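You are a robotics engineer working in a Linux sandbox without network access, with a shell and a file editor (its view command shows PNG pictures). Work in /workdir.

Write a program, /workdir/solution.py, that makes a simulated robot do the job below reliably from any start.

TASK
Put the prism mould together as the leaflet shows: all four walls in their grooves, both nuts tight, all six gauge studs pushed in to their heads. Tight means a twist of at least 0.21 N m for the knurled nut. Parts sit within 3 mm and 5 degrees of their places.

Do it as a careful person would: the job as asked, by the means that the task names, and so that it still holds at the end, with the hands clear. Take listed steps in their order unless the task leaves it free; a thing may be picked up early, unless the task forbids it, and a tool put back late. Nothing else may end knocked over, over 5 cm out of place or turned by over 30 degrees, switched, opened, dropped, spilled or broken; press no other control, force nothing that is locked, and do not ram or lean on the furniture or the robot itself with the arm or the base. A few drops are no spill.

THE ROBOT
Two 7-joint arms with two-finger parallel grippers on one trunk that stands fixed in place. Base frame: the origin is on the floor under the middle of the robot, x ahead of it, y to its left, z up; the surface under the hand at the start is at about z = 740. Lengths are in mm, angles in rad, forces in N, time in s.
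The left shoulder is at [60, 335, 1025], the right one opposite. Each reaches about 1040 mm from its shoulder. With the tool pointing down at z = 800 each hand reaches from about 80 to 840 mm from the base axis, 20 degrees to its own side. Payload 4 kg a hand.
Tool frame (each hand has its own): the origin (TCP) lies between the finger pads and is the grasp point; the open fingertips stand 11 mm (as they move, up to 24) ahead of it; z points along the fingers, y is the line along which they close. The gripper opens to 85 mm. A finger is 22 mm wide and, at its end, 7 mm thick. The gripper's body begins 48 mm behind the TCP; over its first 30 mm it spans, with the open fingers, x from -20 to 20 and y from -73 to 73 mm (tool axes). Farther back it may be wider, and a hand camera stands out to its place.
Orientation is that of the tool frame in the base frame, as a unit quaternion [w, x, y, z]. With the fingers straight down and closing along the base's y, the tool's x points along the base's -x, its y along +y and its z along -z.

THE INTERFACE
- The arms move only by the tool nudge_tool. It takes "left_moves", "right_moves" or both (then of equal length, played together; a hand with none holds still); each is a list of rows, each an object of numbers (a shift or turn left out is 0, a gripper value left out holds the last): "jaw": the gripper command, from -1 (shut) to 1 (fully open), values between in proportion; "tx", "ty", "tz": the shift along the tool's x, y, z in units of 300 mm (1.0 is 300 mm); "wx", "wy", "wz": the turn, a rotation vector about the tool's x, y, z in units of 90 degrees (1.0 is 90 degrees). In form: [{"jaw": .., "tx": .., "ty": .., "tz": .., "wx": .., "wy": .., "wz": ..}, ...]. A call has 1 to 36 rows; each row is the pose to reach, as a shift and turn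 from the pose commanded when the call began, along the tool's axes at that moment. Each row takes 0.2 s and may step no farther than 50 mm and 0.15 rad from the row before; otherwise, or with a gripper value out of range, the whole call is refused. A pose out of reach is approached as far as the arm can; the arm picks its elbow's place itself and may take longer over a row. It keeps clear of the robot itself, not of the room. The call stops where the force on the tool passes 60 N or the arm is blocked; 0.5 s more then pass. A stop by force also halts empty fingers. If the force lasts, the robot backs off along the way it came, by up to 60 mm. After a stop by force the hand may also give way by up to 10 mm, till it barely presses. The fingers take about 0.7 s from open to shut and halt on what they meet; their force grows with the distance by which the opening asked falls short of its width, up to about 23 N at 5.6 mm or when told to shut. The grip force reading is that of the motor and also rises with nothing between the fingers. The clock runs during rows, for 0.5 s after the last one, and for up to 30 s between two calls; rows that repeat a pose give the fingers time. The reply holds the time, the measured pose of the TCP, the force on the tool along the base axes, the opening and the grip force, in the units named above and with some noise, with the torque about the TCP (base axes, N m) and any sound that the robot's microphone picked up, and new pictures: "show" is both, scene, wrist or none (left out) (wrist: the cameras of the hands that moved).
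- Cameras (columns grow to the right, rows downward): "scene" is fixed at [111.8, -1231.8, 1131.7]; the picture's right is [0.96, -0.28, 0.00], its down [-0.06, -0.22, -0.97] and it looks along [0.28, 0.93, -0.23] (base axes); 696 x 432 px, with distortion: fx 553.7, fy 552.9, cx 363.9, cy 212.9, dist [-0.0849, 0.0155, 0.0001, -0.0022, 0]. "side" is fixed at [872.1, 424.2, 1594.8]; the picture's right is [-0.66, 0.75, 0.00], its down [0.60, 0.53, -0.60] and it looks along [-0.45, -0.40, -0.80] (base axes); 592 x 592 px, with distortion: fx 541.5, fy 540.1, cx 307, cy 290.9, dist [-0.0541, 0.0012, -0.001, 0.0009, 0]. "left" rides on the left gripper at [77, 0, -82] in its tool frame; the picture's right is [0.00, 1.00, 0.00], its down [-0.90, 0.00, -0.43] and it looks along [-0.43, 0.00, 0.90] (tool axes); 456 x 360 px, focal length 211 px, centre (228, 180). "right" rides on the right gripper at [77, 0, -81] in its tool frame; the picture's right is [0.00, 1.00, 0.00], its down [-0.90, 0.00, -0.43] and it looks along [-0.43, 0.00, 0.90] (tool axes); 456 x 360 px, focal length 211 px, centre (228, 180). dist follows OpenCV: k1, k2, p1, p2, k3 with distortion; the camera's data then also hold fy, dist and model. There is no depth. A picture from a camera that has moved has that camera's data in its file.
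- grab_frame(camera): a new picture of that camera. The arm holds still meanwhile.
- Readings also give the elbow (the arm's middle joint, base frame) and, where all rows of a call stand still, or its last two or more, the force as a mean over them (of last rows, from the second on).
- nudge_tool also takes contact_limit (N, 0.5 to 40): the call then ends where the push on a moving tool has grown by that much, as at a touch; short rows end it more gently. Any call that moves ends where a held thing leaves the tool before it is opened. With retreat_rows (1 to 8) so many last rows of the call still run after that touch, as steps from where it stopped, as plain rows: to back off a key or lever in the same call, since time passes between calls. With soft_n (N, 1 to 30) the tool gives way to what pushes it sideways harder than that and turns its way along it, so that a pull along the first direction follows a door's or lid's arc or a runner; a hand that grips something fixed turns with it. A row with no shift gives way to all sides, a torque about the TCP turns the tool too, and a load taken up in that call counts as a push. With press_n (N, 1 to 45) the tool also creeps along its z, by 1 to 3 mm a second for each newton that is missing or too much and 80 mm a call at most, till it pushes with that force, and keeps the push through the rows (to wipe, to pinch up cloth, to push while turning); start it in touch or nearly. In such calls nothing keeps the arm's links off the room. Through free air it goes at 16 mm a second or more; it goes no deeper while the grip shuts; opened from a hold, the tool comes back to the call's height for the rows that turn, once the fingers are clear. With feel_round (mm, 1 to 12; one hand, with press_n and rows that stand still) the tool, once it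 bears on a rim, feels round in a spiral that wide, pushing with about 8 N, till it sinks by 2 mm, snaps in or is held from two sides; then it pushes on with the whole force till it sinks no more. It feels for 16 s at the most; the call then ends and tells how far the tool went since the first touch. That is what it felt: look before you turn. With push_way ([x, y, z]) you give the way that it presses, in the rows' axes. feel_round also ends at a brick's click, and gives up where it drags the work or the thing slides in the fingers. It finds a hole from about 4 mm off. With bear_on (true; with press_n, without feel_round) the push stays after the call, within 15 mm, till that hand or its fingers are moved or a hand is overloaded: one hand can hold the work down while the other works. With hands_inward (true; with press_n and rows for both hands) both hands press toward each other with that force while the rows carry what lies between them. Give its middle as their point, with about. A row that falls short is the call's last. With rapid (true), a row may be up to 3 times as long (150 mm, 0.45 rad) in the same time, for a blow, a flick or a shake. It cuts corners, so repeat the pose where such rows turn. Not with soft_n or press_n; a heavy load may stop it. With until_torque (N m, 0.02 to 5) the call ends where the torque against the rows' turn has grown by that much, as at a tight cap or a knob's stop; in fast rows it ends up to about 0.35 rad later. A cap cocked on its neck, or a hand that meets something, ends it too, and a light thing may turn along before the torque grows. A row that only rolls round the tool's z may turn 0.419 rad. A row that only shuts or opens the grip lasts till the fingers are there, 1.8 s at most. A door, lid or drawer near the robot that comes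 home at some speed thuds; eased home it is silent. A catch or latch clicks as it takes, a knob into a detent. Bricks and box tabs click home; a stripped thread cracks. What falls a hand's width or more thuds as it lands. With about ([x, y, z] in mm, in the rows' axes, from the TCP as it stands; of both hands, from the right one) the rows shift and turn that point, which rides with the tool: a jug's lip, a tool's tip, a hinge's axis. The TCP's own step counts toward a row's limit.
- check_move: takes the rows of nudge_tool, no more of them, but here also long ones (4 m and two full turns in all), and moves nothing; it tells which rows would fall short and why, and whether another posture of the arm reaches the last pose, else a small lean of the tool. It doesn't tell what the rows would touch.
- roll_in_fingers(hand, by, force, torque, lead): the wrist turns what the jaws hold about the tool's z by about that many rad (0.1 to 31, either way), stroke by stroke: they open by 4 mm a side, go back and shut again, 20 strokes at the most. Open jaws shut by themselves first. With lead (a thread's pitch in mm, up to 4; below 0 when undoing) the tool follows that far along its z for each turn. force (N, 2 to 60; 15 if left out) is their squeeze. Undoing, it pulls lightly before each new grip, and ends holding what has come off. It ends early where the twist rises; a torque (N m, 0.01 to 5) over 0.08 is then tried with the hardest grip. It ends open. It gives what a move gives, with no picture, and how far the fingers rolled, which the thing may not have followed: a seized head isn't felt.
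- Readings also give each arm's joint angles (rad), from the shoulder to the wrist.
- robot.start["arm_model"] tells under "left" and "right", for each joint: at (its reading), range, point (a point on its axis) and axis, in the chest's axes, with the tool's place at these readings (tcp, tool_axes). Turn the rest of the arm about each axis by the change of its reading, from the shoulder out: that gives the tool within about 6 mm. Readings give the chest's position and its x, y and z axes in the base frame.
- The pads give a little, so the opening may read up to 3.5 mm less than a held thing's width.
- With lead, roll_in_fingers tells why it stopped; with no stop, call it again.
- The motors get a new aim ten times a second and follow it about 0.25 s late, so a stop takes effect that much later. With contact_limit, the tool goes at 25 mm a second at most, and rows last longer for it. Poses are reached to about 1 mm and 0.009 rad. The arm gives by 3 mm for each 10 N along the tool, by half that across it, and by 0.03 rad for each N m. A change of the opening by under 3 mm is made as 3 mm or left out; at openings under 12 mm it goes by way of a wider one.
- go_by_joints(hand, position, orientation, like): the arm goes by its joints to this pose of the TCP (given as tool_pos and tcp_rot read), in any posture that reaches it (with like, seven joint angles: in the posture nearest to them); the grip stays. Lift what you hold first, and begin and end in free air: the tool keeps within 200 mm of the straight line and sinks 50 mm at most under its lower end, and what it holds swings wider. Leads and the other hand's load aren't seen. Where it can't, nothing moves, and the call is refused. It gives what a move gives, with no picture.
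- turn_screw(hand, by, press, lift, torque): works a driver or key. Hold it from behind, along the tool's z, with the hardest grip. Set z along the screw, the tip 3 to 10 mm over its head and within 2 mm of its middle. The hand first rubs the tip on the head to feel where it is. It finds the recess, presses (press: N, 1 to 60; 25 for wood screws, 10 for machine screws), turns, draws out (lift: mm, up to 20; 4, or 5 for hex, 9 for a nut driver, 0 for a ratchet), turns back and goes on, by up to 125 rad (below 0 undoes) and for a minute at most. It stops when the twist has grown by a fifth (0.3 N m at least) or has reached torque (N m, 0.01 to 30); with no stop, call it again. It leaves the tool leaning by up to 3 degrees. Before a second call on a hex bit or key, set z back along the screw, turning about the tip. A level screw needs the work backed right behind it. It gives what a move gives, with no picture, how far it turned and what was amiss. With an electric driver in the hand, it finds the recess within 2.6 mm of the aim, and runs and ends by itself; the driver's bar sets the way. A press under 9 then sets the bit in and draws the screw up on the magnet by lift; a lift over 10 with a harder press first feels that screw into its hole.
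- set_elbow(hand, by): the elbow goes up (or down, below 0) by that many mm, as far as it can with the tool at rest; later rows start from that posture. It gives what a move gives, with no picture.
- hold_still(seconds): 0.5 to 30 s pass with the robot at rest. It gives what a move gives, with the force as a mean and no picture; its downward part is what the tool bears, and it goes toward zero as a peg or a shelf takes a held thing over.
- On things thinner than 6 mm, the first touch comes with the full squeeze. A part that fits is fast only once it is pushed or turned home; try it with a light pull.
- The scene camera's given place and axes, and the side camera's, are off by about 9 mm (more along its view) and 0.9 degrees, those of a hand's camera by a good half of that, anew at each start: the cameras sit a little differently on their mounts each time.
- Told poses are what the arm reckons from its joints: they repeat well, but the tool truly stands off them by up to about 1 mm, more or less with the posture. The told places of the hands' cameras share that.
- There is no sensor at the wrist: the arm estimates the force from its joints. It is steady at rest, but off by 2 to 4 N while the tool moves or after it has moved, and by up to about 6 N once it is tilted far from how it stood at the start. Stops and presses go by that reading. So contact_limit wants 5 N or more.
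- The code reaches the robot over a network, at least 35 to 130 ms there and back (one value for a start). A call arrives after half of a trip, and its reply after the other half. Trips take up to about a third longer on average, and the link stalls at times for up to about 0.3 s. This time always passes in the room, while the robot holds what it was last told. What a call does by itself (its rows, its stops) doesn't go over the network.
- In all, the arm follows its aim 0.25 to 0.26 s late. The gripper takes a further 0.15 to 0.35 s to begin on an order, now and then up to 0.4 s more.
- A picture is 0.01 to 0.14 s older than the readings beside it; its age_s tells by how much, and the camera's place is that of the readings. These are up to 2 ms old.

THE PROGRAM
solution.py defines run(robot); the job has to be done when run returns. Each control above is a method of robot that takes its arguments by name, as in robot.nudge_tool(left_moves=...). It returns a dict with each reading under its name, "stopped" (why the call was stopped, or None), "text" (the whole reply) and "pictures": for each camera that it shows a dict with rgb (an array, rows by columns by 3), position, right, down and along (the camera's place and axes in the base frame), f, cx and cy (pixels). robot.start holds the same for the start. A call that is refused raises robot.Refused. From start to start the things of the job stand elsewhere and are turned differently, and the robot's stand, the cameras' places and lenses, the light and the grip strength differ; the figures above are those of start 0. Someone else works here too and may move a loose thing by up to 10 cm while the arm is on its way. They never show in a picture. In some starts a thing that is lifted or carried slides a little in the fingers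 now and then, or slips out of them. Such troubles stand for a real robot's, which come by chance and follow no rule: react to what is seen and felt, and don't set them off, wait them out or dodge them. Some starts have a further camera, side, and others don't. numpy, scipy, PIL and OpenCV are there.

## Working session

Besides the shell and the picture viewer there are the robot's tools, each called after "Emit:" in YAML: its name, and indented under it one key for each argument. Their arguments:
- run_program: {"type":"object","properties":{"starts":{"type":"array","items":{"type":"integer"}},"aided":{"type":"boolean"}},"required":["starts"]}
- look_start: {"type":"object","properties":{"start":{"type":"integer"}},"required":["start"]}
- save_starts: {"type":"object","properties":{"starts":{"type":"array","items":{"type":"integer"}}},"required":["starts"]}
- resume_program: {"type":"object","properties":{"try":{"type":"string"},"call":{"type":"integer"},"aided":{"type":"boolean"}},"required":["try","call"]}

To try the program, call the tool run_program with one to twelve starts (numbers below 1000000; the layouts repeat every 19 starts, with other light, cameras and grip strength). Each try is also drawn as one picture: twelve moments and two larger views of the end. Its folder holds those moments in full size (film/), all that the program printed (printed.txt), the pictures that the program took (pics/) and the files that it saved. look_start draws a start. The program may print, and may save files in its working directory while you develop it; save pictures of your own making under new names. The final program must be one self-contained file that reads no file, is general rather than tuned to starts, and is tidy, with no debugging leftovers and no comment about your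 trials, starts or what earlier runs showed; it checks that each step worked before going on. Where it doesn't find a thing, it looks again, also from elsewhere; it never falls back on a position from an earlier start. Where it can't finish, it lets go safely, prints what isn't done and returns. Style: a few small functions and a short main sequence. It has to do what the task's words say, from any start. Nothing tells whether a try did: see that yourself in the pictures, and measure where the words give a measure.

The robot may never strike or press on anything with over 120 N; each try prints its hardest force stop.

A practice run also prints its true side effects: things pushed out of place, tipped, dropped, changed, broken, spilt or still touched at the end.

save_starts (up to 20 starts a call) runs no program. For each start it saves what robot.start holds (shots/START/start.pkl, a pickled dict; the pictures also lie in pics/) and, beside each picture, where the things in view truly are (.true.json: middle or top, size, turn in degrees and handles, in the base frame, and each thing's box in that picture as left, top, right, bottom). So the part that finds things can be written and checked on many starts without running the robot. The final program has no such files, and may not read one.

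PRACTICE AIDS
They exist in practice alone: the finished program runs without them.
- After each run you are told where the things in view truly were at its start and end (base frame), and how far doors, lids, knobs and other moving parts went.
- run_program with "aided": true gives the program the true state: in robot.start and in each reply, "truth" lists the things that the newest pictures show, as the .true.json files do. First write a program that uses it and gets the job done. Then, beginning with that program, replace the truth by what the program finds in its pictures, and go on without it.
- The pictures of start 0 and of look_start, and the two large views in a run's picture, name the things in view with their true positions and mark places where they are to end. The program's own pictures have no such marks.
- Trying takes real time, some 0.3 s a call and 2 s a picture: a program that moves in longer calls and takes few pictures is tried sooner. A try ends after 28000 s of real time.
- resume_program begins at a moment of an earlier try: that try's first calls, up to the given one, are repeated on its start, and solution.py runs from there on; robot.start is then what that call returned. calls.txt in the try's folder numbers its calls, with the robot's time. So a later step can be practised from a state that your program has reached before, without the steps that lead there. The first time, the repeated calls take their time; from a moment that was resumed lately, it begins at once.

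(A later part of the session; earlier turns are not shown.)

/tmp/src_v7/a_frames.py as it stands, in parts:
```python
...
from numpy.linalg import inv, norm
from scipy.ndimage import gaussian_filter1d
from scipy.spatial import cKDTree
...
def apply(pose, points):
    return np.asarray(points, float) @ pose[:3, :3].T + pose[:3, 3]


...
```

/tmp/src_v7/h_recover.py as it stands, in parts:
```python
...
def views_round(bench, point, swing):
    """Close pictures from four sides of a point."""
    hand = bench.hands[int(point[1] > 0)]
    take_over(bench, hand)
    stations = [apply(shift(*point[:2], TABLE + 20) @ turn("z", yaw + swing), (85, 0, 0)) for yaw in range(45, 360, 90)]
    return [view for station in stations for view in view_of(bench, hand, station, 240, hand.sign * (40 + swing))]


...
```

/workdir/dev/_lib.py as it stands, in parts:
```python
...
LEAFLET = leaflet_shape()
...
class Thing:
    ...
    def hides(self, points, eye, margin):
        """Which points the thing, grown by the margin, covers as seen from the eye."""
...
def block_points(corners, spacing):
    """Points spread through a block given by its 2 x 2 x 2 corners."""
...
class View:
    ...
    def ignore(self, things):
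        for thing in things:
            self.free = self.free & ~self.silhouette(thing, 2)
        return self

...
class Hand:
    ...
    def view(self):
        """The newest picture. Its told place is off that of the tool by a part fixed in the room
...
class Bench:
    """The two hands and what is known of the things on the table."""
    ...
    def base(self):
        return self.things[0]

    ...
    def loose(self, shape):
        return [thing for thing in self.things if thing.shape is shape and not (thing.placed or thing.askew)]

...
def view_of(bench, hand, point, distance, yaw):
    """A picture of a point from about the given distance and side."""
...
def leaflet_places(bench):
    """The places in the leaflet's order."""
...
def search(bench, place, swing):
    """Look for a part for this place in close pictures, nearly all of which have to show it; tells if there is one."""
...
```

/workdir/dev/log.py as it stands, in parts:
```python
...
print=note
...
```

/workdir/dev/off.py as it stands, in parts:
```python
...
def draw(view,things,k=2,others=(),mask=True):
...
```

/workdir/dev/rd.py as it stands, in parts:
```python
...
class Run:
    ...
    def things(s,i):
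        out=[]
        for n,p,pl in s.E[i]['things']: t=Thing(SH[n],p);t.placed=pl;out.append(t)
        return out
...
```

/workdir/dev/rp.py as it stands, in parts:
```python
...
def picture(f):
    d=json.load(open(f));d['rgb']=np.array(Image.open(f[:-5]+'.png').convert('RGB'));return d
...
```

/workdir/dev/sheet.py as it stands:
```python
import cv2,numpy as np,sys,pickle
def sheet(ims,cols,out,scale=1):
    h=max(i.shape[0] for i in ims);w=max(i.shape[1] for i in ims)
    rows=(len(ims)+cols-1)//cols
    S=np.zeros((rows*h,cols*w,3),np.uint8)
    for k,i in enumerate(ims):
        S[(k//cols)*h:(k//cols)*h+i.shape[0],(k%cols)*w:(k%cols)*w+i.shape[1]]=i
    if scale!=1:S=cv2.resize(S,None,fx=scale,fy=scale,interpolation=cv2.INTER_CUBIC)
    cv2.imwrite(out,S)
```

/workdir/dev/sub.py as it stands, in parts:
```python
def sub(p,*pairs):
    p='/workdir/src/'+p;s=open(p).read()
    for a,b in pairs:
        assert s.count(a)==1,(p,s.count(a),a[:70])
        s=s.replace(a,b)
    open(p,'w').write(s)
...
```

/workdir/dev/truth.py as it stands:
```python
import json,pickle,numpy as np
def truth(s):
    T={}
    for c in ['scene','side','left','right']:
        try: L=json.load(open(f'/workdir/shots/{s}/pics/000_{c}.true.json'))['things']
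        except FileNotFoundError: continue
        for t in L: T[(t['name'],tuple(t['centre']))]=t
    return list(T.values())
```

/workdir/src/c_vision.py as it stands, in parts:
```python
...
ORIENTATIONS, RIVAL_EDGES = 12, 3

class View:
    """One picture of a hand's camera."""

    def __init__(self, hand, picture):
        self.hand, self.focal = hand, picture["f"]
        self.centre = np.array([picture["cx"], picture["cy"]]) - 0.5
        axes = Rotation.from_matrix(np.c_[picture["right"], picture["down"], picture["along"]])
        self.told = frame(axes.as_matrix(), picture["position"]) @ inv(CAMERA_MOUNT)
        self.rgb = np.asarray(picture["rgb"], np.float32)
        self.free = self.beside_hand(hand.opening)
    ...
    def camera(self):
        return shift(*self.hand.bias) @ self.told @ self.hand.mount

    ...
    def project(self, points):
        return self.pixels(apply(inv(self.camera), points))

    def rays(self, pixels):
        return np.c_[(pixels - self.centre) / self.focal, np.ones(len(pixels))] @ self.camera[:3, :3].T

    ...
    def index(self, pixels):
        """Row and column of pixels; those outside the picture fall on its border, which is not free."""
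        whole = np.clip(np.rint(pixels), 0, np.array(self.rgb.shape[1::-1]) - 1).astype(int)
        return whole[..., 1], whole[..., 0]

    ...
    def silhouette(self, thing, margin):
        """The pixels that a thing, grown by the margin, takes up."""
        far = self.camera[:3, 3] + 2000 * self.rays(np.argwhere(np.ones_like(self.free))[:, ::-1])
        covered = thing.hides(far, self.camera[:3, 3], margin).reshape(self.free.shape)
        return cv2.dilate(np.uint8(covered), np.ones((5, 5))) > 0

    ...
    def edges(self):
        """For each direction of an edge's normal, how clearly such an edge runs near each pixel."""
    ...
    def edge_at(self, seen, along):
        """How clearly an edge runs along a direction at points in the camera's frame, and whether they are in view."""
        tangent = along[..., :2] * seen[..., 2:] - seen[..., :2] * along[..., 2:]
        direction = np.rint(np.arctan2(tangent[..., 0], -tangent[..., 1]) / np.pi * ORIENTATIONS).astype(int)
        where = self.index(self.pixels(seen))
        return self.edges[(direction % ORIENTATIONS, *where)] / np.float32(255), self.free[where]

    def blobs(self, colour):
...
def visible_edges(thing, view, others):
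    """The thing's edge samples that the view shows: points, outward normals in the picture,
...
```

```bash
cd /workdir; cat src/h_recover.py; cat dev/w1.py; cat dev/rd.py; cat dev/t_all.py; cat dev/log.py
```

```text
# ---------------------------------------------------------------- putting right what has fallen

FLIPS = {PLATE: [np.eye(4), turn("y", 180)], WALL: [np.eye(4), turn("x", 180)], NUT: [np.eye(4)],
         STUD: [turn("x", roll) for roll in range(0, 360, 5)]}
UPSIDE_DOWN = {NUT: [shift(z=TABLE + 5) @ turn("x", 180)]}
OFF_MIDDLE = 23
LAYABLE = -0.68


def views_round(bench, point, swing):
    """Close pictures from four sides of a point, without the leaflet, whose drawings look like parts."""
    hand = bench.hands[int(point[1] > 0)]
    take_over(bench, hand)
    stations = [apply(shift(*point[:2], TABLE + 20) @ turn("z", yaw + swing), (85, 0, 0)) for yaw in range(45, 360, 90)]
    return [view.ignore(bench.loose(LEAFLET))
            for station in stations for view in view_of(bench, hand, station, 240, hand.sign * (40 + swing))]


def suspects(bench, shape):
    """Where to look for a missing part: where the overviews show one, where it was last, on the mould,
    and where the overviews only hint at it."""
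    unclear, lost = ([thing for thing in things if thing.shape is shape and not among(thing, bench.things)]
                     for things in (bench.unclear, bench.lost))
    yield from [thing for thing in unclear if thing.score > 0.7] + lost[:3] + [bench.base]
    yield from [thing for thing in unclear if thing.score <= 0.7]
    yield from find_fallen(shape, bench.overviews, bench.things)[:3]


def interpret(part, last):
    """Settle which way up a found part is, going by how it last lay, and whether it lies askew."""
    hint = last.pose[:3, 0] * (last.shape is PLATE)
    part.pose = max((part.pose @ flip for flip in FLIPS[part.shape]), key=lambda pose: pose[2, 2] + pose[:3, 0] @ hint)
    play = (3.5, 4) if part.shape in BARS else (3.2, 9)
    rests = [rest for rest in at_rest(part) if np.less(apart(rest, part.pose), play).all()]
    part.askew, part.pose = not rests, rests[0] if rests else part.pose


def find_started(bench, place, views):
    """A part that is some way into this place."""
    poses = [place.outward(gap) @ bench.base.pose @ place.seat for gap in range(0, place.mouths[-1], 2)]
    return best_fits(place.shape, poses, views, bench.things, SEAT_PLAY[place.shape], 4)[:1]


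def search(bench, place, swing):
    """Look for a part for this place in close pictures, nearly all of which have to show it; tells if there is one."""
    shape = place.shape
    for suspect in suspects(bench, shape):
        views = views_round(bench, suspect.at, swing)
        resting = find(shape, RESTS[shape] + UPSIDE_DOWN.get(shape, []), views, 2, bench.things)
        for part in sorted(resting + find_started(bench, place, views) + find_fallen(shape, views, bench.things),
                           key=lambda part: -part.score - 0.05 * (part in resting)):
            witnesses = sum(likeness(shape, part.pose[None], [view], 130, bench.things)[0] > 0.3 for view in views)
            note("fallen?", shape.name, part.score, witnesses, part.at, part.pose[2, :3], part in resting)
            if part.score > CLEAR_SIGHT and witnesses >= max(2, len(views) - 1):
                interpret(part, next((thing for thing in bench.lost if thing.shape is shape), bench.base))
                bench.things.append(part)
                return True
    return False


def odd_grips(shape):
    """Ways to hold a part that has toppled or lies where the usual grips have no room."""
    spins, leans = (0, 180), (0, 10, -10, 20, -20)
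    if shape in BARS:
        return [grip_at(8 + abs(lean) / 5 + lift, x, abs(lean) / 5 + lift + 2.3 - shape.half[1], lean, 40,
                        turn("x", roll), spin)
                for roll, spin, x, lean, lift in itertools.product(
                    (90, -90), spins, (OFF_MIDDLE, -OFF_MIDDLE), leans, (0, 3))]
    if shape is NUT:
        return ([grip_at(8 + abs(lean) / 5, 0, abs(lean) / 8 - 2.8, lean, 28, turn("y", pitch), spin)
                 for pitch, lean, spin in itertools.product((45, 90, 135, 180), leans, spins)]
                + [grip_at(14 + abs(x) / 2, x, -4, 0, 15, shift(z=-2.35) @ turn("x", 90), spin)
                   for x, spin in itertools.product((0, 5, -5, 10, -10), spins)])
    return ([grip_at(8 + abs(pitch) / 5 + abs(x) / 4, x, -2.5, 0, 15, turn("y", pitch), spin)
             for pitch, x, spin in itertools.product((45, -45, 90, -90), (0, 4, -4, 8.5, -8.5), spins)]
            + [grip_at(8 + abs(lean) / 7 + abs(yaw) / 8 + abs(x) / 2, x, abs(lean) / 5 - 4.7, lean, 45,
                       shift(12.5) @ turn("z", 90 + yaw), spin)
               for yaw, x, lean, spin in itertools.product(range(-45, 46, 15), (0, 5, -5), leans[:3], spins)])


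def meetings(giver, taking):
    """Poses of the held part, with their costs, at which the two hands lean toward each other."""
    axes = [giver.grip[:3, 2], taking[:3, 2], giver.grip[:3, 0]]
    half = np.arccos(np.clip(axes[0] @ axes[1], -1, 1)) / 2
    aims = [(0, side * np.sin(half), -np.cos(half)) for side in (-giver.sign, giver.sign)] + [(1, 0, 0)]
    square = frame(Rotation.align_vectors(aims, axes, weights=(1, 1, 0.01))[0].as_matrix())
    hands = [apply(tool, hand_points(FULL_OPENING)) for tool in (giver.grip, taking)]
    points = np.vstack([giver.held.shape.points, *hands])
    for yaw, pitch in itertools.product((0, 25, -25, 50, -50), (0, 30, -30)):
        turned = turn("z", yaw) @ turn("y", pitch) @ square
        height = OVER_ALL + 2 - apply(turned, points)[:, 2].min()
        for x, y in itertools.product((450, 520), (-120, 0, 120)):
            yield abs(yaw) / 25 + abs(pitch) / 10 + abs(y) / 120 + (x - 450) / 70, shift(x, y, height) @ turned


def hand_over(bench, giver):
    """Pass the held part to the other hand if that can take it from its top; gives the hand that has it then."""
    def fingers(tool, width):
        return np.vstack([apply(tool, hand_points(round(width) + gap, 2)) for gap in (0, GAP)])

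    taker, part, back, options = bench.other(giver), giver.held, shift(z=-60), []
    giving = cKDTree(fingers(giver.grip, giver.opening))
    for grip, twin in itertools.product(grips(part.shape, (OFF_MIDDLE, -OFF_MIDDLE)), TWINS[part.shape]):
        taking = twin @ grip.pose
        points = fingers(taking, grip.width)
        margins = np.interp(norm(points, axis=1), (40, 90), (2, 7))
        if taking[2, 2] < -0.999 and (giving.query(points, distance_upper_bound=8)[0] > margins).all():
            options += [(cost + sum(hand.strain(pose @ tool) + hand.strain(pose @ tool @ back)
                                    for hand, tool in ((giver, giver.grip), (taker, taking))), pose, taking, grip)
                        for cost, pose in meetings(giver, taking)]
    if cheapest(options)[0] == np.inf:
        return giver
    pose, taking, grip = cheapest(options)[1:]
    note("hand over", cheapest(options)[0], pose[:3, 3], pose[:3, 0])
    travel(bench, giver, pose @ giver.grip)
    part.pose = giver.pose @ inv(giver.grip)
    travel(bench, taker, part.pose @ taking @ back, grip.width + GAP)
    close_on(bench, taker, part, part.pose @ taking, grip)
    let_go(giver, 60)
    return taker


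def put_aside(bench, hand):
    """Leave the held part on a free spot, as nearly upright as the hand can lay it there."""
    part = hand.held
    take_over(bench, hand)
    rests = [turn(axis, angle) for angle in (0, 90, -90, 180) for axis in "yx"]
    for rest in [rest for rest in rests[1:] if (rest @ hand.grip)[2, 2] < LAYABLE]:
        spots = free_spots(bench, part, shift(z=TABLE - apply(rest, part.shape.points)[:, 2].min()) @ rest)
        options = [(effort(bench, hand, part, shift(z=4) @ spot @ hand.grip, hand.opening, 20)
                    + 8 * abs(spot[0, 2]) + k / 10, spot) for k, spot in enumerate(itertools.islice(spots, 120))]
        if cheapest(options)[0] < np.inf:
            return set_down(bench, hand, cheapest(options)[1])
    raise Trouble(f"there is no room for the {part.shape.name}")


def relocate(bench, part):
    """Take up a part and put it on a free spot, if a hand can; tells whether one could."""
    ways = grips(part.shape, (0, -12, 12, -26, 26)) + (odd_grips(part.shape) if part.askew else [])
    move = best_move(bench, part, part.pose, [Move(grip.cost, hand, grip) for hand in bench.hands for grip in ways])
    if move.cost < np.inf:
        pick(bench, move)
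        put_aside(bench, move.hand if move.grip.pose[2, 2] < LAYABLE else hand_over(bench, move.hand))
    return move.cost < np.inf


def rescue(bench, part):
    """Bring a part that lies askew or hemmed in to a free spot, after its neighbours if they are in the way."""
    neighbours = [thing for thing in bench.things if not thing.placed and thing.shape is not LEAFLET
                  and thing is not part and thing.distance(apply(part.pose, part.shape.inside)).min() < 40]
    while not relocate(bench, part):
        if not neighbours:
            raise Trouble(f"no hand can take up the {part.shape.name}")
        relocate(bench, neighbours.pop())


def tidy(bench, places, swing):
    """Account for the parts, and put back on the table what lies askew and is not started in a place.
    A part that is due and can't be seen gets a second look; then the work goes on, which may uncover it."""
    due = [place for place in places if not place.filled]
    for shape, (place, *_) in itertools.groupby(due, lambda place: place.shape):
        while bench.missing(shape) and search(bench, place, swing):
            pass
    for part in sorted(bench.things, key=lambda thing: -thing.at[2]) * 3:
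        if part.askew and not any(place.holds(part) for place in due):
            rescue(bench, part)
    bench.second_look = bench.missing(due[0].shape) and not bench.second_look
    if bench.second_look:
        raise Trouble(f"a {due[0].shape.name} is missing")


def free_hands(bench):
    """Draw the empty hands back and put down what the others hold."""
    for hand in sorted(bench.hands, key=lambda hand: bool(hand.held)):
        if hand.held:
            put_aside(bench, hand)
        elif hand.opening < FULL_OPENING - 10:
            let_go(hand, 40)


def leave(bench):
    """End with the hands empty and away from the mould."""
    try:
        free_hands(bench)
        for hand in bench.hands:
            take_over(bench, hand)
    except Exception as trouble:
        print(trouble)
        for hand in bench.hands:
            if hand.release():
                hand.move(shift(z=TABLE - hand.pose[2, 3]) @ hand.aim, 5, contact_limit=8)
            let_go(hand, 60)


# ---------------------------------------------------------------- the job

def work(bench, places, swings):
    """Fill the places in their order, and look at everything anew whenever a step goes wrong."""
    for swing in swings:
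        try:
            free_hands(bench)
            look_round(bench, swing)
            tidy(bench, places, swing)
            for place in places:
                if not place.filled:
                    fill(bench, place)
            return
        except Exception as trouble:
            note(*[traceback.format_exc()] * (not isinstance(trouble, Trouble)))
            print(f"Looking again: {trouble}")


def run(robot):
    bench = Bench(robot)
    places = leaflet_places(bench)
    work(bench, places, [0] + [25, -25, 10, -10] * 4)
    leave(bench)
    left = [place.shape.name for place in places if not place.filled]
    print(f"Not in place: {', '.join(left)}" if left else "The mould is put together.")
from rd import *
import _lib
_lib.note=lambda *a:print('    ',*a)
R=Run('025_start213')
for i in range(2,18): R.view(i)
for i0 in (214,218,222):
    b=Bench.__new__(Bench);b.hands=[R.H['right'],R.H['left']];b.things=R.things(i0);b.lost=[];b.unclear=[]
    t0=time.time();V=[R.view(i).ignore(b.loose(LEAFLET)) for i in range(i0,i0+4)];print(i0,time.time()-t0)
    _lib.views_round=lambda *a:V;_lib.suspects=lambda *a:[b.base]
    print(search(b,leaflet_places(b)[4],0),time.time()-t0)
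t0=time.time();V[0].silhouette(b.mould[1],2);print(time.time()-t0)
sheet([draw(v,[],1) for v in V],4,'/workdir/view/a.png')
from off import *
SH={s.name:s for s in(BASE,PLATE,WALL,NUT,STUD,LEAFLET)}
def entries(run):
    f=open(f'/workdir/runs/{run}/views.pkl','rb');E=[]
    while True:
        try: E.append(pickle.load(f))
        except (EOFError,pickle.UnpicklingError): break
    return E
class Run:
    def __init__(s,run):
        s.E=entries(run);r=Rb();r.start=pickle.load(open(f'/workdir/runs/{run}/start.pkl','rb'));r.start['pictures']={e['side']:e['picture'] for e in s.E[:2]}
        s.H={k:Hand(r,k) for k in('left','right')}
        for e in s.E:
            if e['cal']: s.H[e['side']].mount=e['mount'];s.H[e['side']].calibrated=True
    def view(s,i):
        e=s.E[i];h=s.H[e['side']];h.reply=dict(e['reply'],pictures={e['side']:e['picture']});return h.view()
    def things(s,i):
        out=[]
        for n,p,pl in s.E[i]['things']: t=Thing(SH[n],p);t.placed=pl;out.append(t)
        return out
    def raw(s,i):
        im=s.E[i]['picture']['rgb'][...,::-1].copy();cv2.putText(im,str(i),(5,15),0,.5,(0,0,255),1);return im
if __name__=='__main__':
    R=Run(sys.argv[1]);cols=int(sys.argv[2]);sc=float(sys.argv[3]);ims=[]
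    for a in sys.argv[4:]:
        if a.endswith('d'):
            i=int(a[:-1]);T=R.things(min(i+1,len(R.E)-1));v=R.view(i)
            if R.E[i]['held']:
                j=min(i+1,len(R.E)-1);g=R.E[j]['grip'] if R.E[j]['held'] else R.E[i]['grip'];P=v.tool@inv(g)
                min([t for t in T if t.shape.name==R.E[i]['held'] and not t.placed],key=lambda t:norm(t.at-P[:3,3])).pose=P
            ims.append(cv2.resize(draw(v,[t for t in T if t.shape is not LEAFLET],3,T),None,fx=sc/3,fy=sc/3,interpolation=cv2.INTER_AREA))
        else: ims.append(cv2.resize(R.raw(int(a)),None,fx=sc,fy=sc,interpolation=cv2.INTER_CUBIC))
    sheet(ims,cols,'/workdir/view/a.png')
_run=run
_look_round=look_round
class Enough(BaseException): pass
def look_round(bench,swing):
    _state['rounds']=_state.get('rounds',0)+1
    if _state['rounds']>8 or _state['t']>2700: raise Enough()
    _look_round(bench,swing)
def run(robot):
    import os;print('cwd',os.getcwd())
    try: _run(robot)
    except BaseException: print(traceback.format_exc())
import pickle,traceback
np.set_printoptions(precision=2,suppress=True,linewidth=200)
_log=open("dbg.txt","w")
_state=dict(n=0,t=0,calls=0)
def note(*a): _log.write("%4d %6.1f "%(_state['calls'],_state['t'])+" ".join(("%.2f"%x if isinstance(x,float) else str(x)) for x in a)+"\n");_log.flush()
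_views=open('views.pkl','wb')
_view=Hand.view
def _logged_view(self):
    pickle.dump(dict(side=self.side,mount=self.mount,cal=self.calibrated,held=self.held and self.held.shape.name,grip=self.grip,
      things=[(t.shape.name,t.pose,t.placed) for t in _state['bench'].things] if 'bench' in _state else [],
      reply={k:v for k,v in self.reply.items() if k not in('pictures','arm_model','truth')},picture=self.reply['pictures'][self.side]),_views);_views.flush()
    print('  view',_state['n'],self.side);_state['n']+=1
    return _view(self)
Hand.view=_logged_view
_binit=Bench.__init__
class _Spy:
    def __init__(s,robot): s._r=robot;s.start=robot.start;s.Refused=robot.Refused
    def __getattr__(s,name):
        f=getattr(s._r,name)
        def g(**k):
            r=f(**k);_state['calls']+=1;_state['t']=r.get('time',0)
            extra=[l for l in r['text'].split('\n') if l and not l.startswith(('left_','right_','chest','time','Pictures','truth','left joints','right joints'))]
            if r.get('stopped') or name!='nudge_tool' or any(x in k for x in('contact_limit','press_n','soft_n')) or any('ound' in l for l in extra):
                side=k.get('hand') or ('left' if 'left_moves' in k else 'right')
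                print('  >',name,{a:b for a,b in k.items() if 'moves' not in a},np.array(r[side+'_tool_pos']),'F',np.array(r[side+'_ft_force']),'M',np.array(r[side+'_moment']),r[side+'_grip_width'],' / '.join(extra)[:110])
            return r
        return g
def _init(self,robot):
    pickle.dump({k:v for k,v in robot.start.items() if k not in('pictures','truth')},open('start.pkl','wb'))
    _binit(self,_Spy(robot));_state['bench']=self
Bench.__init__=_init
def dump_bench(bench,name):
    pickle.dump(dict(calls=_state['calls'],things=[(t.shape.name,t.pose,t.placed) for t in bench.things],hands={h.side:(h.mount,h.first_view.table_colours) for h in bench.hands}),open(name,'wb'))
print=note
def fmt(P):
    v=twist_of(P);return '['+' '.join('%.2f'%a for a in v[:3])+' | '+' '.join('%.2f'%a for a in v[3:]/DEG)+']'
```

```bash
cd /workdir/dev; cat > w2.py <<'E'
from rd import *
import _lib
_lib.note=lambda *a:print('    ',*a)
R=Run('025_start213')
for i in range(2,18): R.view(i)
i0=218
b=Bench.__new__(Bench);b.hands=[R.H['right'],R.H['left']];b.things=R.things(i0);b.lost=[];b.unclear=[]
V=[R.view(i).ignore(b.loose(LEAFLET)) for i in range(i0,i0+4)]
_lib.views_round=lambda *a:V;_lib.suspects=lambda *a:[b.base]
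print(search(b,leaflet_places(b)[4],0))
t=b.things[-1];print(t.pose, inv(b.base.pose)@t.pose)
sheet([draw(v,[t],2,b.things) for v in V],2,'/workdir/view/a.png')
E
python3 w2.py; cat off.py | head -40
```

```text
     fallen? wall 0.8359812379307773 2 [ 294.93 -257.16  755.25] [ 0.02 -0.85 -0.53] False
     fallen? wall 0.7779646795393582 4 [583.18 -59.91 797.95] [-0.    0.91  0.4 ] False
True
[[ -0.02  -0.4    0.91 583.18]
 [  1.    -0.01   0.02 -59.91]
 [ -0.     0.91   0.4  797.95]
 [  0.     0.     0.     1.  ]] [[ -0.01   0.4   -0.91 -49.86]
 [ -1.    -0.01   0.01   3.08]
 [ -0.     0.91   0.4   44.84]
 [  0.     0.     0.     1.  ]]
import os;os.environ.setdefault("OMP_NUM_THREADS","1");os.environ.setdefault("OPENBLAS_NUM_THREADS","1")
import sys,pickle,glob,time,numpy as np,cv2
sys.path[:0]=['/workdir/dev']
src=''.join(open(f).read() for f in sorted(glob.glob('/workdir/src/[a-z]_*.py')))
open('/workdir/dev/_lib.py','w').write(src)
from _lib import *
import builtins;builtins.note=lambda *a:None
import _lib
from sheet import sheet
from truth import truth
np.set_printoptions(precision=2,suppress=True,linewidth=200)
class Rb: pass
def load(run):
    d=pickle.load(open(f'/workdir/runs/{run}/log.pkl','rb'));r=Rb();r.start=dict(d['start']);r.start['pictures']={e['side']:e['picture'] for e in d['log'][:2]}
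    H={s:Hand(r,s) for s in('left','right')};V=[]
    for e in d['log']:
        h=H[e['side']];h.reply=dict(e['reply'],pictures={e['side']:e['picture']});V.append(h.view())
    return H,V,d
def true_things(s):
    out=[]
    for t in truth(s%19):
        c=np.array(t['centre']);n=t['name'];P=shift(*c)
        if n=='mould base': out.append(Thing(BASE,shift(c[0],c[1],754)@turn('z',t['yaw']+90)))
        if n=='end plate': out.append(Thing(PLATE,P@turn('z',t['yaw']+90)))
        if n=='mould wall': out.append(Thing(WALL,P@turn('z',t['yaw'])))
        if n=='gauge stud': out.append(Thing(STUD,P@turn('z',t['yaw'])@shift(-12.5)))
        if n=='knurled nut': out.append(Thing(NUT,shift(c[0],c[1],749.7)))
    return out
SURVEYS=[0,2,3,4,5,7,8,12,14,16]
def draw(view,things,k=2,others=(),mask=True):
    im=view.rgb[...,::-1].copy()
    if mask: im[~view.free]=im[~view.free]*.7+(0,40,0)
    im=cv2.resize(im.clip(0,255).astype(np.uint8),None,fx=k,fy=k,interpolation=cv2.INTER_CUBIC)
    for t in things:
        off,cl,w,P,n,o=measure_edges([t],view,others,1.3)
        for q,ww,l,c in zip(view.project(P),w,off,cl):
            if ww>0: cv2.circle(im,tuple(int(a) for a in ((q+.5)*k-.5)*16),8*k,(0,255,0) if ((abs(l)<.6)&(c>.2)).any() else (0,0,255),-1,cv2.LINE_AA,4)
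    return im
def deg(v): return np.r_[v[:3],v[3:]/DEG]
def loadcal(s):
```

View /workdir/view/a.png

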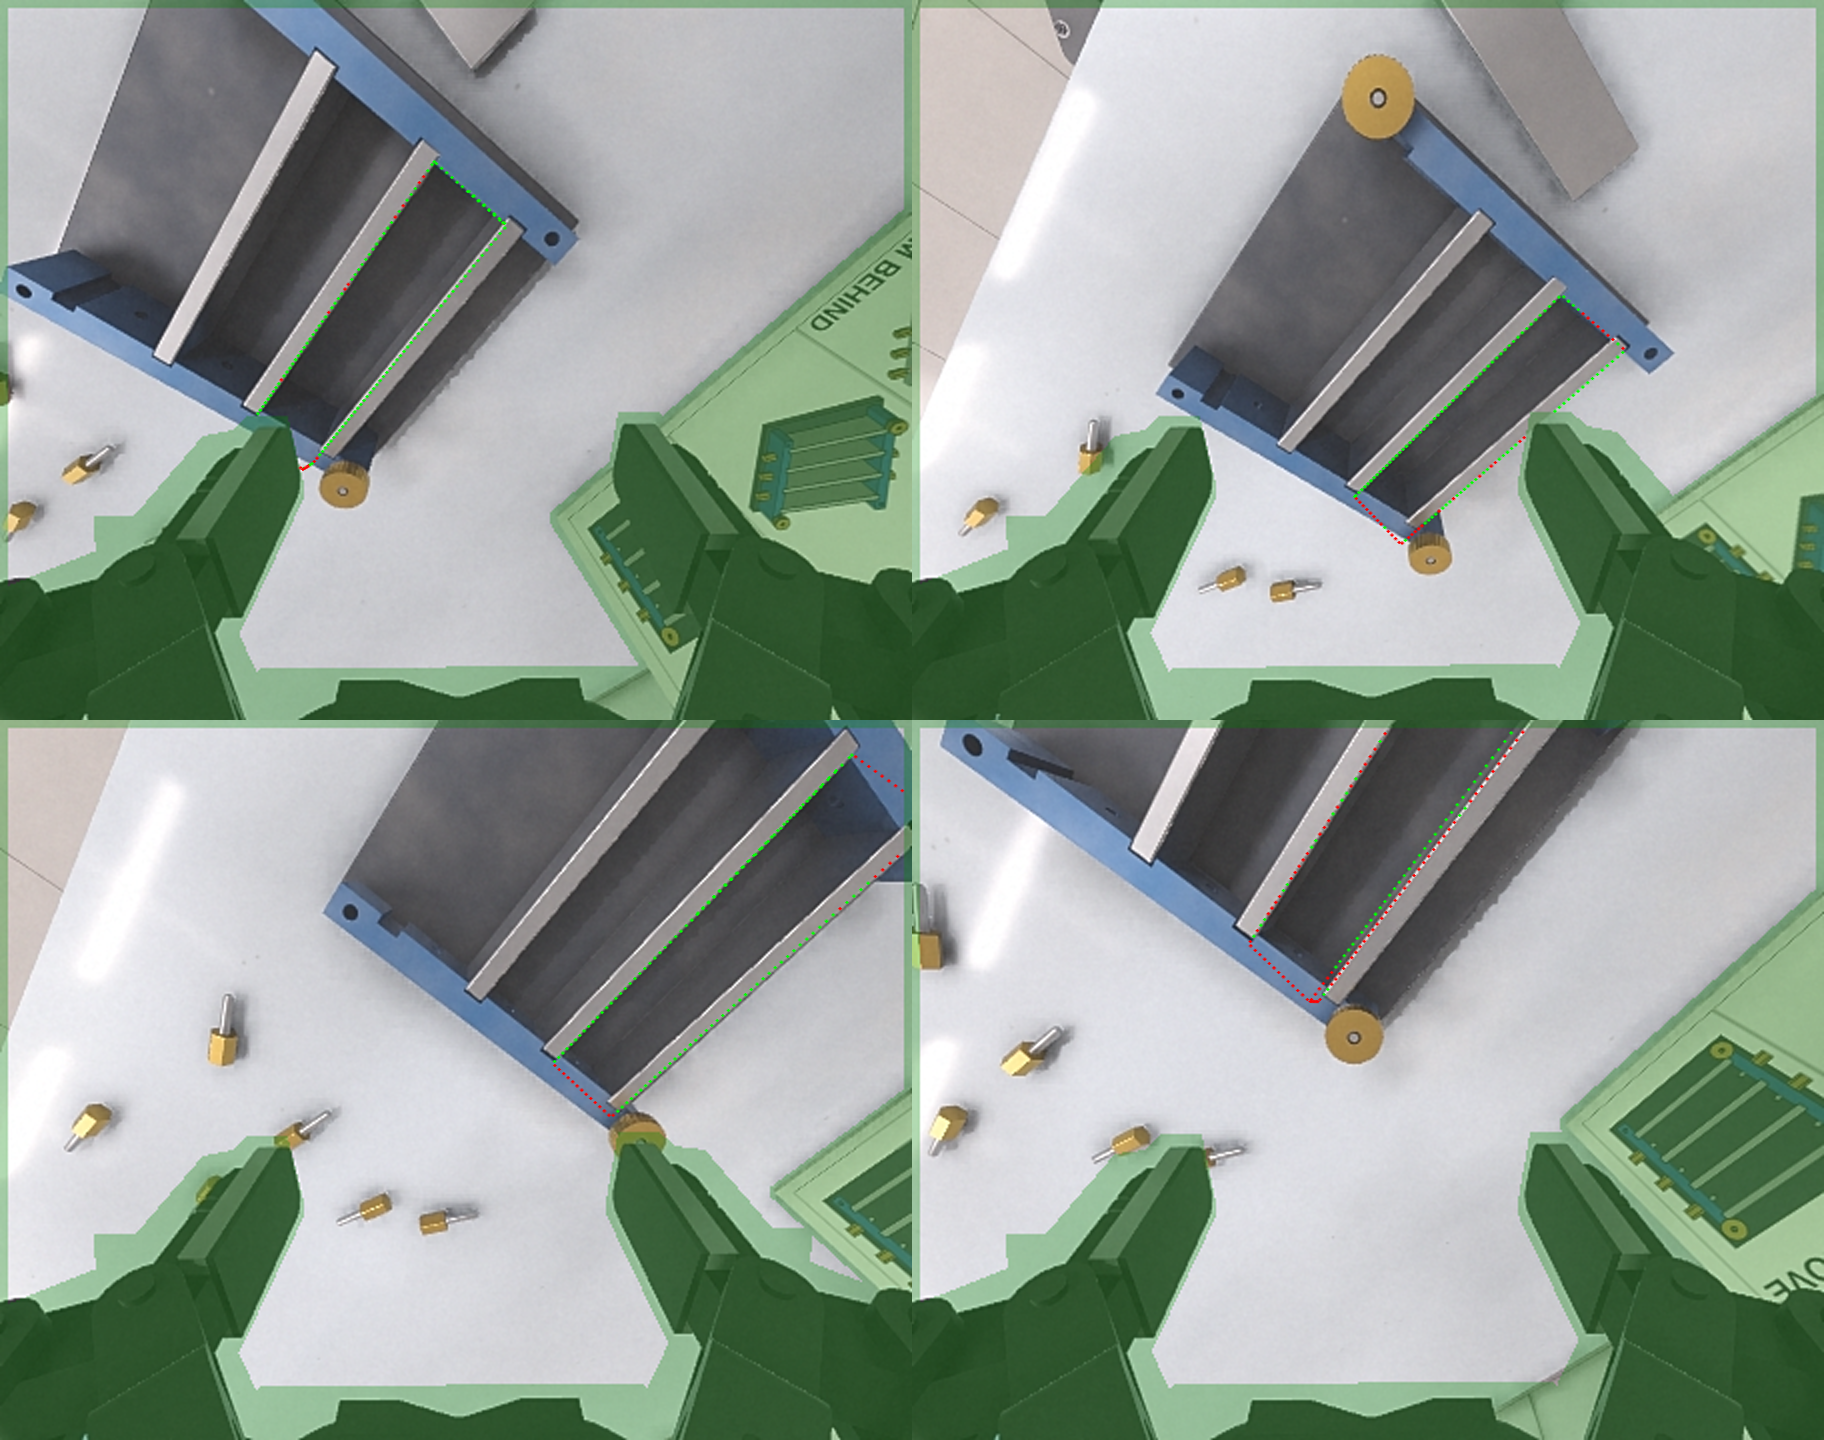

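```bash
cd /workdir; diff -r /tmp/src_v7 src; ls runs | tail -60 | tr '\n' ' '; grep -c 'fallen?' runs/*/dbg.txt 2>/dev/null | grep -v ':0' | tr '\n' ' '; df -h /workdir | tail -1
```

```text
diff -r /tmp/src_v7/c_vision.py src/c_vision.py
32a33,35
>     def rays(self, pixels):
>         return np.c_[(pixels - self.centre) / self.focal, np.ones(len(pixels))] @ self.camera[:3, :3].T
> 
35,36c38
<         flat = (np.asarray(pixels, float) - self.centre) / self.focal
<         rays = np.c_[flat, np.ones(len(flat))] @ self.camera[:3, :3].T
---
>         rays = self.rays(pixels)
54,58c56,63
<         covered = np.zeros(self.free.shape, np.uint8)
<         for box in thing.shape.boxes:
<             corners = self.project(apply(thing.pose, list(itertools.product(*(box + [[-margin], [margin]]).T))))
<             cv2.fillConvexPoly(covered, cv2.convexHull(np.rint(corners).astype(np.int32)), 1)
<         return cv2.dilate(covered, np.ones((5, 5))) > 0
---
>         far = self.camera[:3, 3] + 2000 * self.rays(np.argwhere(np.ones_like(self.free))[:, ::-1])
>         covered = thing.hides(far, self.camera[:3, 3], margin).reshape(self.free.shape)
>         return cv2.dilate(np.uint8(covered), np.ones((5, 5))) > 0
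> 
>     def ignore(self, things):
>         for thing in things:
>             self.free = self.free & ~self.silhouette(thing, 2)
>         return self
61c66
<         """Which points in the camera's frame none of the things hide."""
---
>         """Which points in the camera's frame are neither on one of the things nor behind it."""
64c69
<             clear &= ~thing.hides(apply(camera, seen).reshape(-1, 3), camera[:3, 3], -0.5).reshape(clear.shape)
---
>             clear &= ~thing.hides(apply(camera, seen).reshape(-1, 3), camera[:3, 3], 1).reshape(clear.shape)
diff -r /tmp/src_v7/e_bench.py src/e_bench.py
228a229,230
>         for view in views if shape is LEAFLET else ():
>             view.ignore(bench.loose(LEAFLET))
diff -r /tmp/src_v7/f_handle.py src/f_handle.py
197c197
<         view.free = view.free & ~view.silhouette(part, 2)
---
>         view.ignore([part])
diff -r /tmp/src_v7/g_assemble.py src/g_assemble.py
144c144
<     """Stand the held wall on the plates beside its grooves, which tells its height and slope in the fingers."""
---
>     """Stand the held wall on the plates beside its grooves; gives its height and slope in the fingers as a grip."""
152c152
<             return
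---
>             return hand.grip
161c161
<         level(hand, place)
---
>         felt = level(hand, place)
162a163
>         hand.grip = felt
diff -r /tmp/src_v7/h_recover.py src/h_recover.py
13c13
<     """Close pictures from four sides of a point."""
---
>     """Close pictures from four sides of a point, without the leaflet, whose drawings look like parts."""
17c17,18
<     return [view for station in stations for view in view_of(bench, hand, station, 240, hand.sign * (40 + swing))]
---
>     return [view.ignore(bench.loose(LEAFLET))
>             for station in stations for view in view_of(bench, hand, station, 240, hand.sign * (40 + swing))]
015_start5 015_start7 016_start2 017_start101 017_start103 017_start104 017_start105 017_start115 017_start118 017_start31 017_start32 017_start34 017_start35 017_start36 017_start37 019_start104 020_start104 020_start106 020_start110 020_start115 020_start118 020_start36 021_start106 021_start110 021_start118 021_start36 022_start200 022_start201 022_start202 022_start203 022_start204 022_start205 022_start206 022_start207 022_start208 022_start209 022_start210 022_start211 023_start200 023_start209 024_start118 024_start200 024_start211 024_start219 024_start220 024_start221 024_start222 024_start223 024_start224 024_start225 025_start201 025_start202 025_start210 025_start212 025_start213 025_start214 025_start215 025_start216 025_start217 025_start218 runs/014_start11/dbg.txt:10 runs/014_start7/dbg.txt:103 runs/015_start0/dbg.txt:3 runs/015_start11/dbg.txt:1 runs/015_start14/dbg.txt:2 runs/015_start2/dbg.txt:3 runs/015_start3/dbg.txt:1 runs/017_start101/dbg.txt:4 runs/017_start103/dbg.txt:14 runs/017_start104/dbg.txt:18 runs/017_start105/dbg.txt:13 runs/017_start115/dbg.txt:7 runs/017_start118/dbg.txt:8 runs/017_start36/dbg.txt:1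 runs/020_start104/dbg.txt:5 runs/020_start106/dbg.txt:3 runs/020_start110/dbg.txt:29 runs/020_start115/dbg.txt:16 runs/020_start118/dbg.txt:8 runs/020_start36/dbg.txt:2 runs/021_start106/dbg.txt:10 runs/021_start110/dbg.txt:14 runs/021_start118/dbg.txt:2 runs/021_start36/dbg.txt:6 runs/023_start200/dbg.txt:2 runs/023_start209/dbg.txt:2 runs/025_start201/dbg.txt:1 runs/025_start210/dbg.txt:2 runs/025_start213/dbg.txt:18 /dev/vda        252G   11G   72G  13% /
```

```bash
cd /workdir/dev; cat sub.py; cp -r ../src /tmp/src_v8; cat > e1.py <<'E'
from sub import *
sub('c_vision.py',
('''    def rays(self, pixels):
        return np.c_[(pixels - self.centre) / self.focal, np.ones(len(pixels))] @ self.camera[:3, :3].T

''',''),
('''        rays = self.rays(pixels)
''','''        rays = np.c_[(pixels - self.centre) / self.focal, np.ones(len(pixels))] @ self.camera[:3, :3].T
'''),
('''        far = self.camera[:3, 3] + 2000 * self.rays(np.argwhere(np.ones_like(self.free))[:, ::-1])
        covered = thing.hides(far, self.camera[:3, 3], margin).reshape(self.free.shape)
        return cv2.dilate(np.uint8(covered), np.ones((5, 5))) > 0
''','''        covered = np.zeros(self.free.shape, np.uint8)
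        for box in thing.shape.boxes:
            corners = np.reshape(list(itertools.product(*(box + [[-margin], [margin]]).T)), (2, 2, 2, 3))
            seen = apply(inv(self.camera) @ thing.pose, block_points(corners, 15))
            pixels = np.rint(self.pixels(seen[seen[:, 2] > 5])).astype(np.int32)
            if len(pixels):
                cv2.fillConvexPoly(covered, cv2.convexHull(pixels), 1)
        return cv2.dilate(covered, np.ones((5, 5))) > 0
'''),
('''            self.free = self.free & ~self.silhouette(thing, 2)
        return self
''','''            self.free = self.free & ~self.silhouette(thing, 2)

    def discount(self, things):
        """Blot out the edges of known things, so that they are not taken for those of another."""
        known = np.zeros(self.edges.shape, bool)
        for thing in things:
            points, normals, *_ = visible_edges(thing, self, things)
            known[(orientation(normals), *self.index(self.project(points)))] = True
        self.edges = self.edges * ~maximum_filter(known, (3, 5, 5), mode="wrap")
'''),
('''are neither on one of the things nor behind it''','''none of the things hide'''),
('''camera[:3, 3], 1).reshape''','''camera[:3, 3], -0.5).reshape'''),
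('''        direction = np.rint(np.arctan2(tangent[..., 0], -tangent[..., 1]) / np.pi * ORIENTATIONS).astype(int)
        where = self.index(self.pixels(seen))
        return self.edges[(direction % ORIENTATIONS, *where)] / np.float32(255), self.free[where]
''','''        where = self.index(self.pixels(seen))
        return self.edges[(orientation(tangent[..., ::-1] * (-1, 1)), *where)] / np.float32(255), self.free[where]
'''),
('''class View:
''','''def orientation(normals):
    """The number of the direction in which an edge's normal runs in the picture."""
    return np.rint(np.arctan2(normals[..., 1], normals[..., 0]) / np.pi * ORIENTATIONS).astype(int) % ORIENTATIONS


class View:
'''))
sub('a_frames.py',('import gaussian_filter1d','import gaussian_filter1d, maximum_filter'))
sub('h_recover.py',
('''    """Close pictures from four sides of a point, without the leaflet, whose drawings look like parts."""''','''    """Close pictures from four sides of a point."""'''),
('''    return [view.ignore(bench.loose(LEAFLET))
            for station in stations for view in view_of(bench, hand, station, 240, hand.sign * (40 + swing))]
''','''    return [view for station in stations for view in view_of(bench, hand, station, 240, hand.sign * (40 + swing))]
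'''),
('''        views = views_round(bench, suspect.at, swing)
''','''        views = views_round(bench, suspect.at, swing)
        for view in views:
            view.ignore(bench.loose(LEAFLET))
            view.discount(bench.things)
'''))
E
python3 e1.py; grep -n "fallen?" ../runs/020_start110/dbg.txt | head -8; grep -n -B6 -A3 "fallen?" ../runs/025_start201/dbg.txt | cut -c1-200
```

```text
def sub(p,*pairs):
    p='/workdir/src/'+p;s=open(p).read()
    for a,b in pairs:
        assert s.count(a)==1,(p,s.count(a),a[:70])
        s=s.replace(a,b)
    open(p,'w').write(s)
def fn(p,name,new):
    """replace a top-level def"""
    import re
    p='/workdir/src/'+p;s=open(p).read()
    m=re.search(r'^def %s\(.*?(?=^\S|\Z)'%name,s[:],re.S|re.M) if False else None
    i=s.index('def %s('%name) if s.startswith('def %s('%name) else s.index('\ndef %s('%name)+1
    j=re.search(r'\n\n\n(?=\S)|\n*\Z',s[i:]).start()+i
    open(p,'w').write(s[:i]+new.strip('\n')+s[j:])
154: 186  412.0 fallen? nut 0.85 4 [604.43 -81.22 763.15] [-0.04 -0.03  1.  ] False
201: 270  613.8 fallen? nut 0.85 2 [379.71   0.89 749.71] [0. 0. 1.] True
202: 270  613.8 fallen? nut 0.88 4 [ 444.12 -103.99  763.53] [ 0.01 -0.01  1.  ] False
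207: 282  633.5 fallen? nut 0.85 2 [379.76   0.82 749.69] [-0. -0.  1.] True
208: 282  633.5 fallen? nut 0.86 2 [379.41   1.34 748.45] [-0.1   0.08  0.99] False
213: 294  652.9 fallen? nut 0.89 4 [379.75   0.92 749.57] [-0. -0.  1.] True
218: 306  671.4 fallen? wall 0.72 2 [ 727.59 -230.6   794.66] [-0.52 -0.85  0.08] False
219: 306  671.4 fallen? wall 0.64 2 [ 730.31 -191.55  797.38] [-0.57  0.82 -0.06] False
61-  95  203.7 stock nut [ 732. -196.  750.] 0.88 [748. 149. 750.] 0.86
62-  95  203.7 stock gauge stud [ 649. -197.  747.] 0.79 [434. -86. 747.] 0.77 [ 530. -165.  747.] 0.76 [ 648. -272.  747.] 0.74 [ 467. -135.  747.] 0.72 [482. -82. 747.] 0.70
63-  98  223.3   view 28 left
64- 101  227.1   view 29 left
65- 104  230.8   view 30 left
66- 107  234.6   view 31 left
67: 107  234.6 fallen? end plate 0.94 4 [405.81  89.13 759.62] [-0.  0.  1.] True
68- 107  234.6 plan end plate 1.17 inf
69- 107  234.6 == end plate left [405.81  89.13 760.  ] width 16 cost 1.17 lean [ 0. -0.  0.]
70- 111  252.6   view 32 left
```

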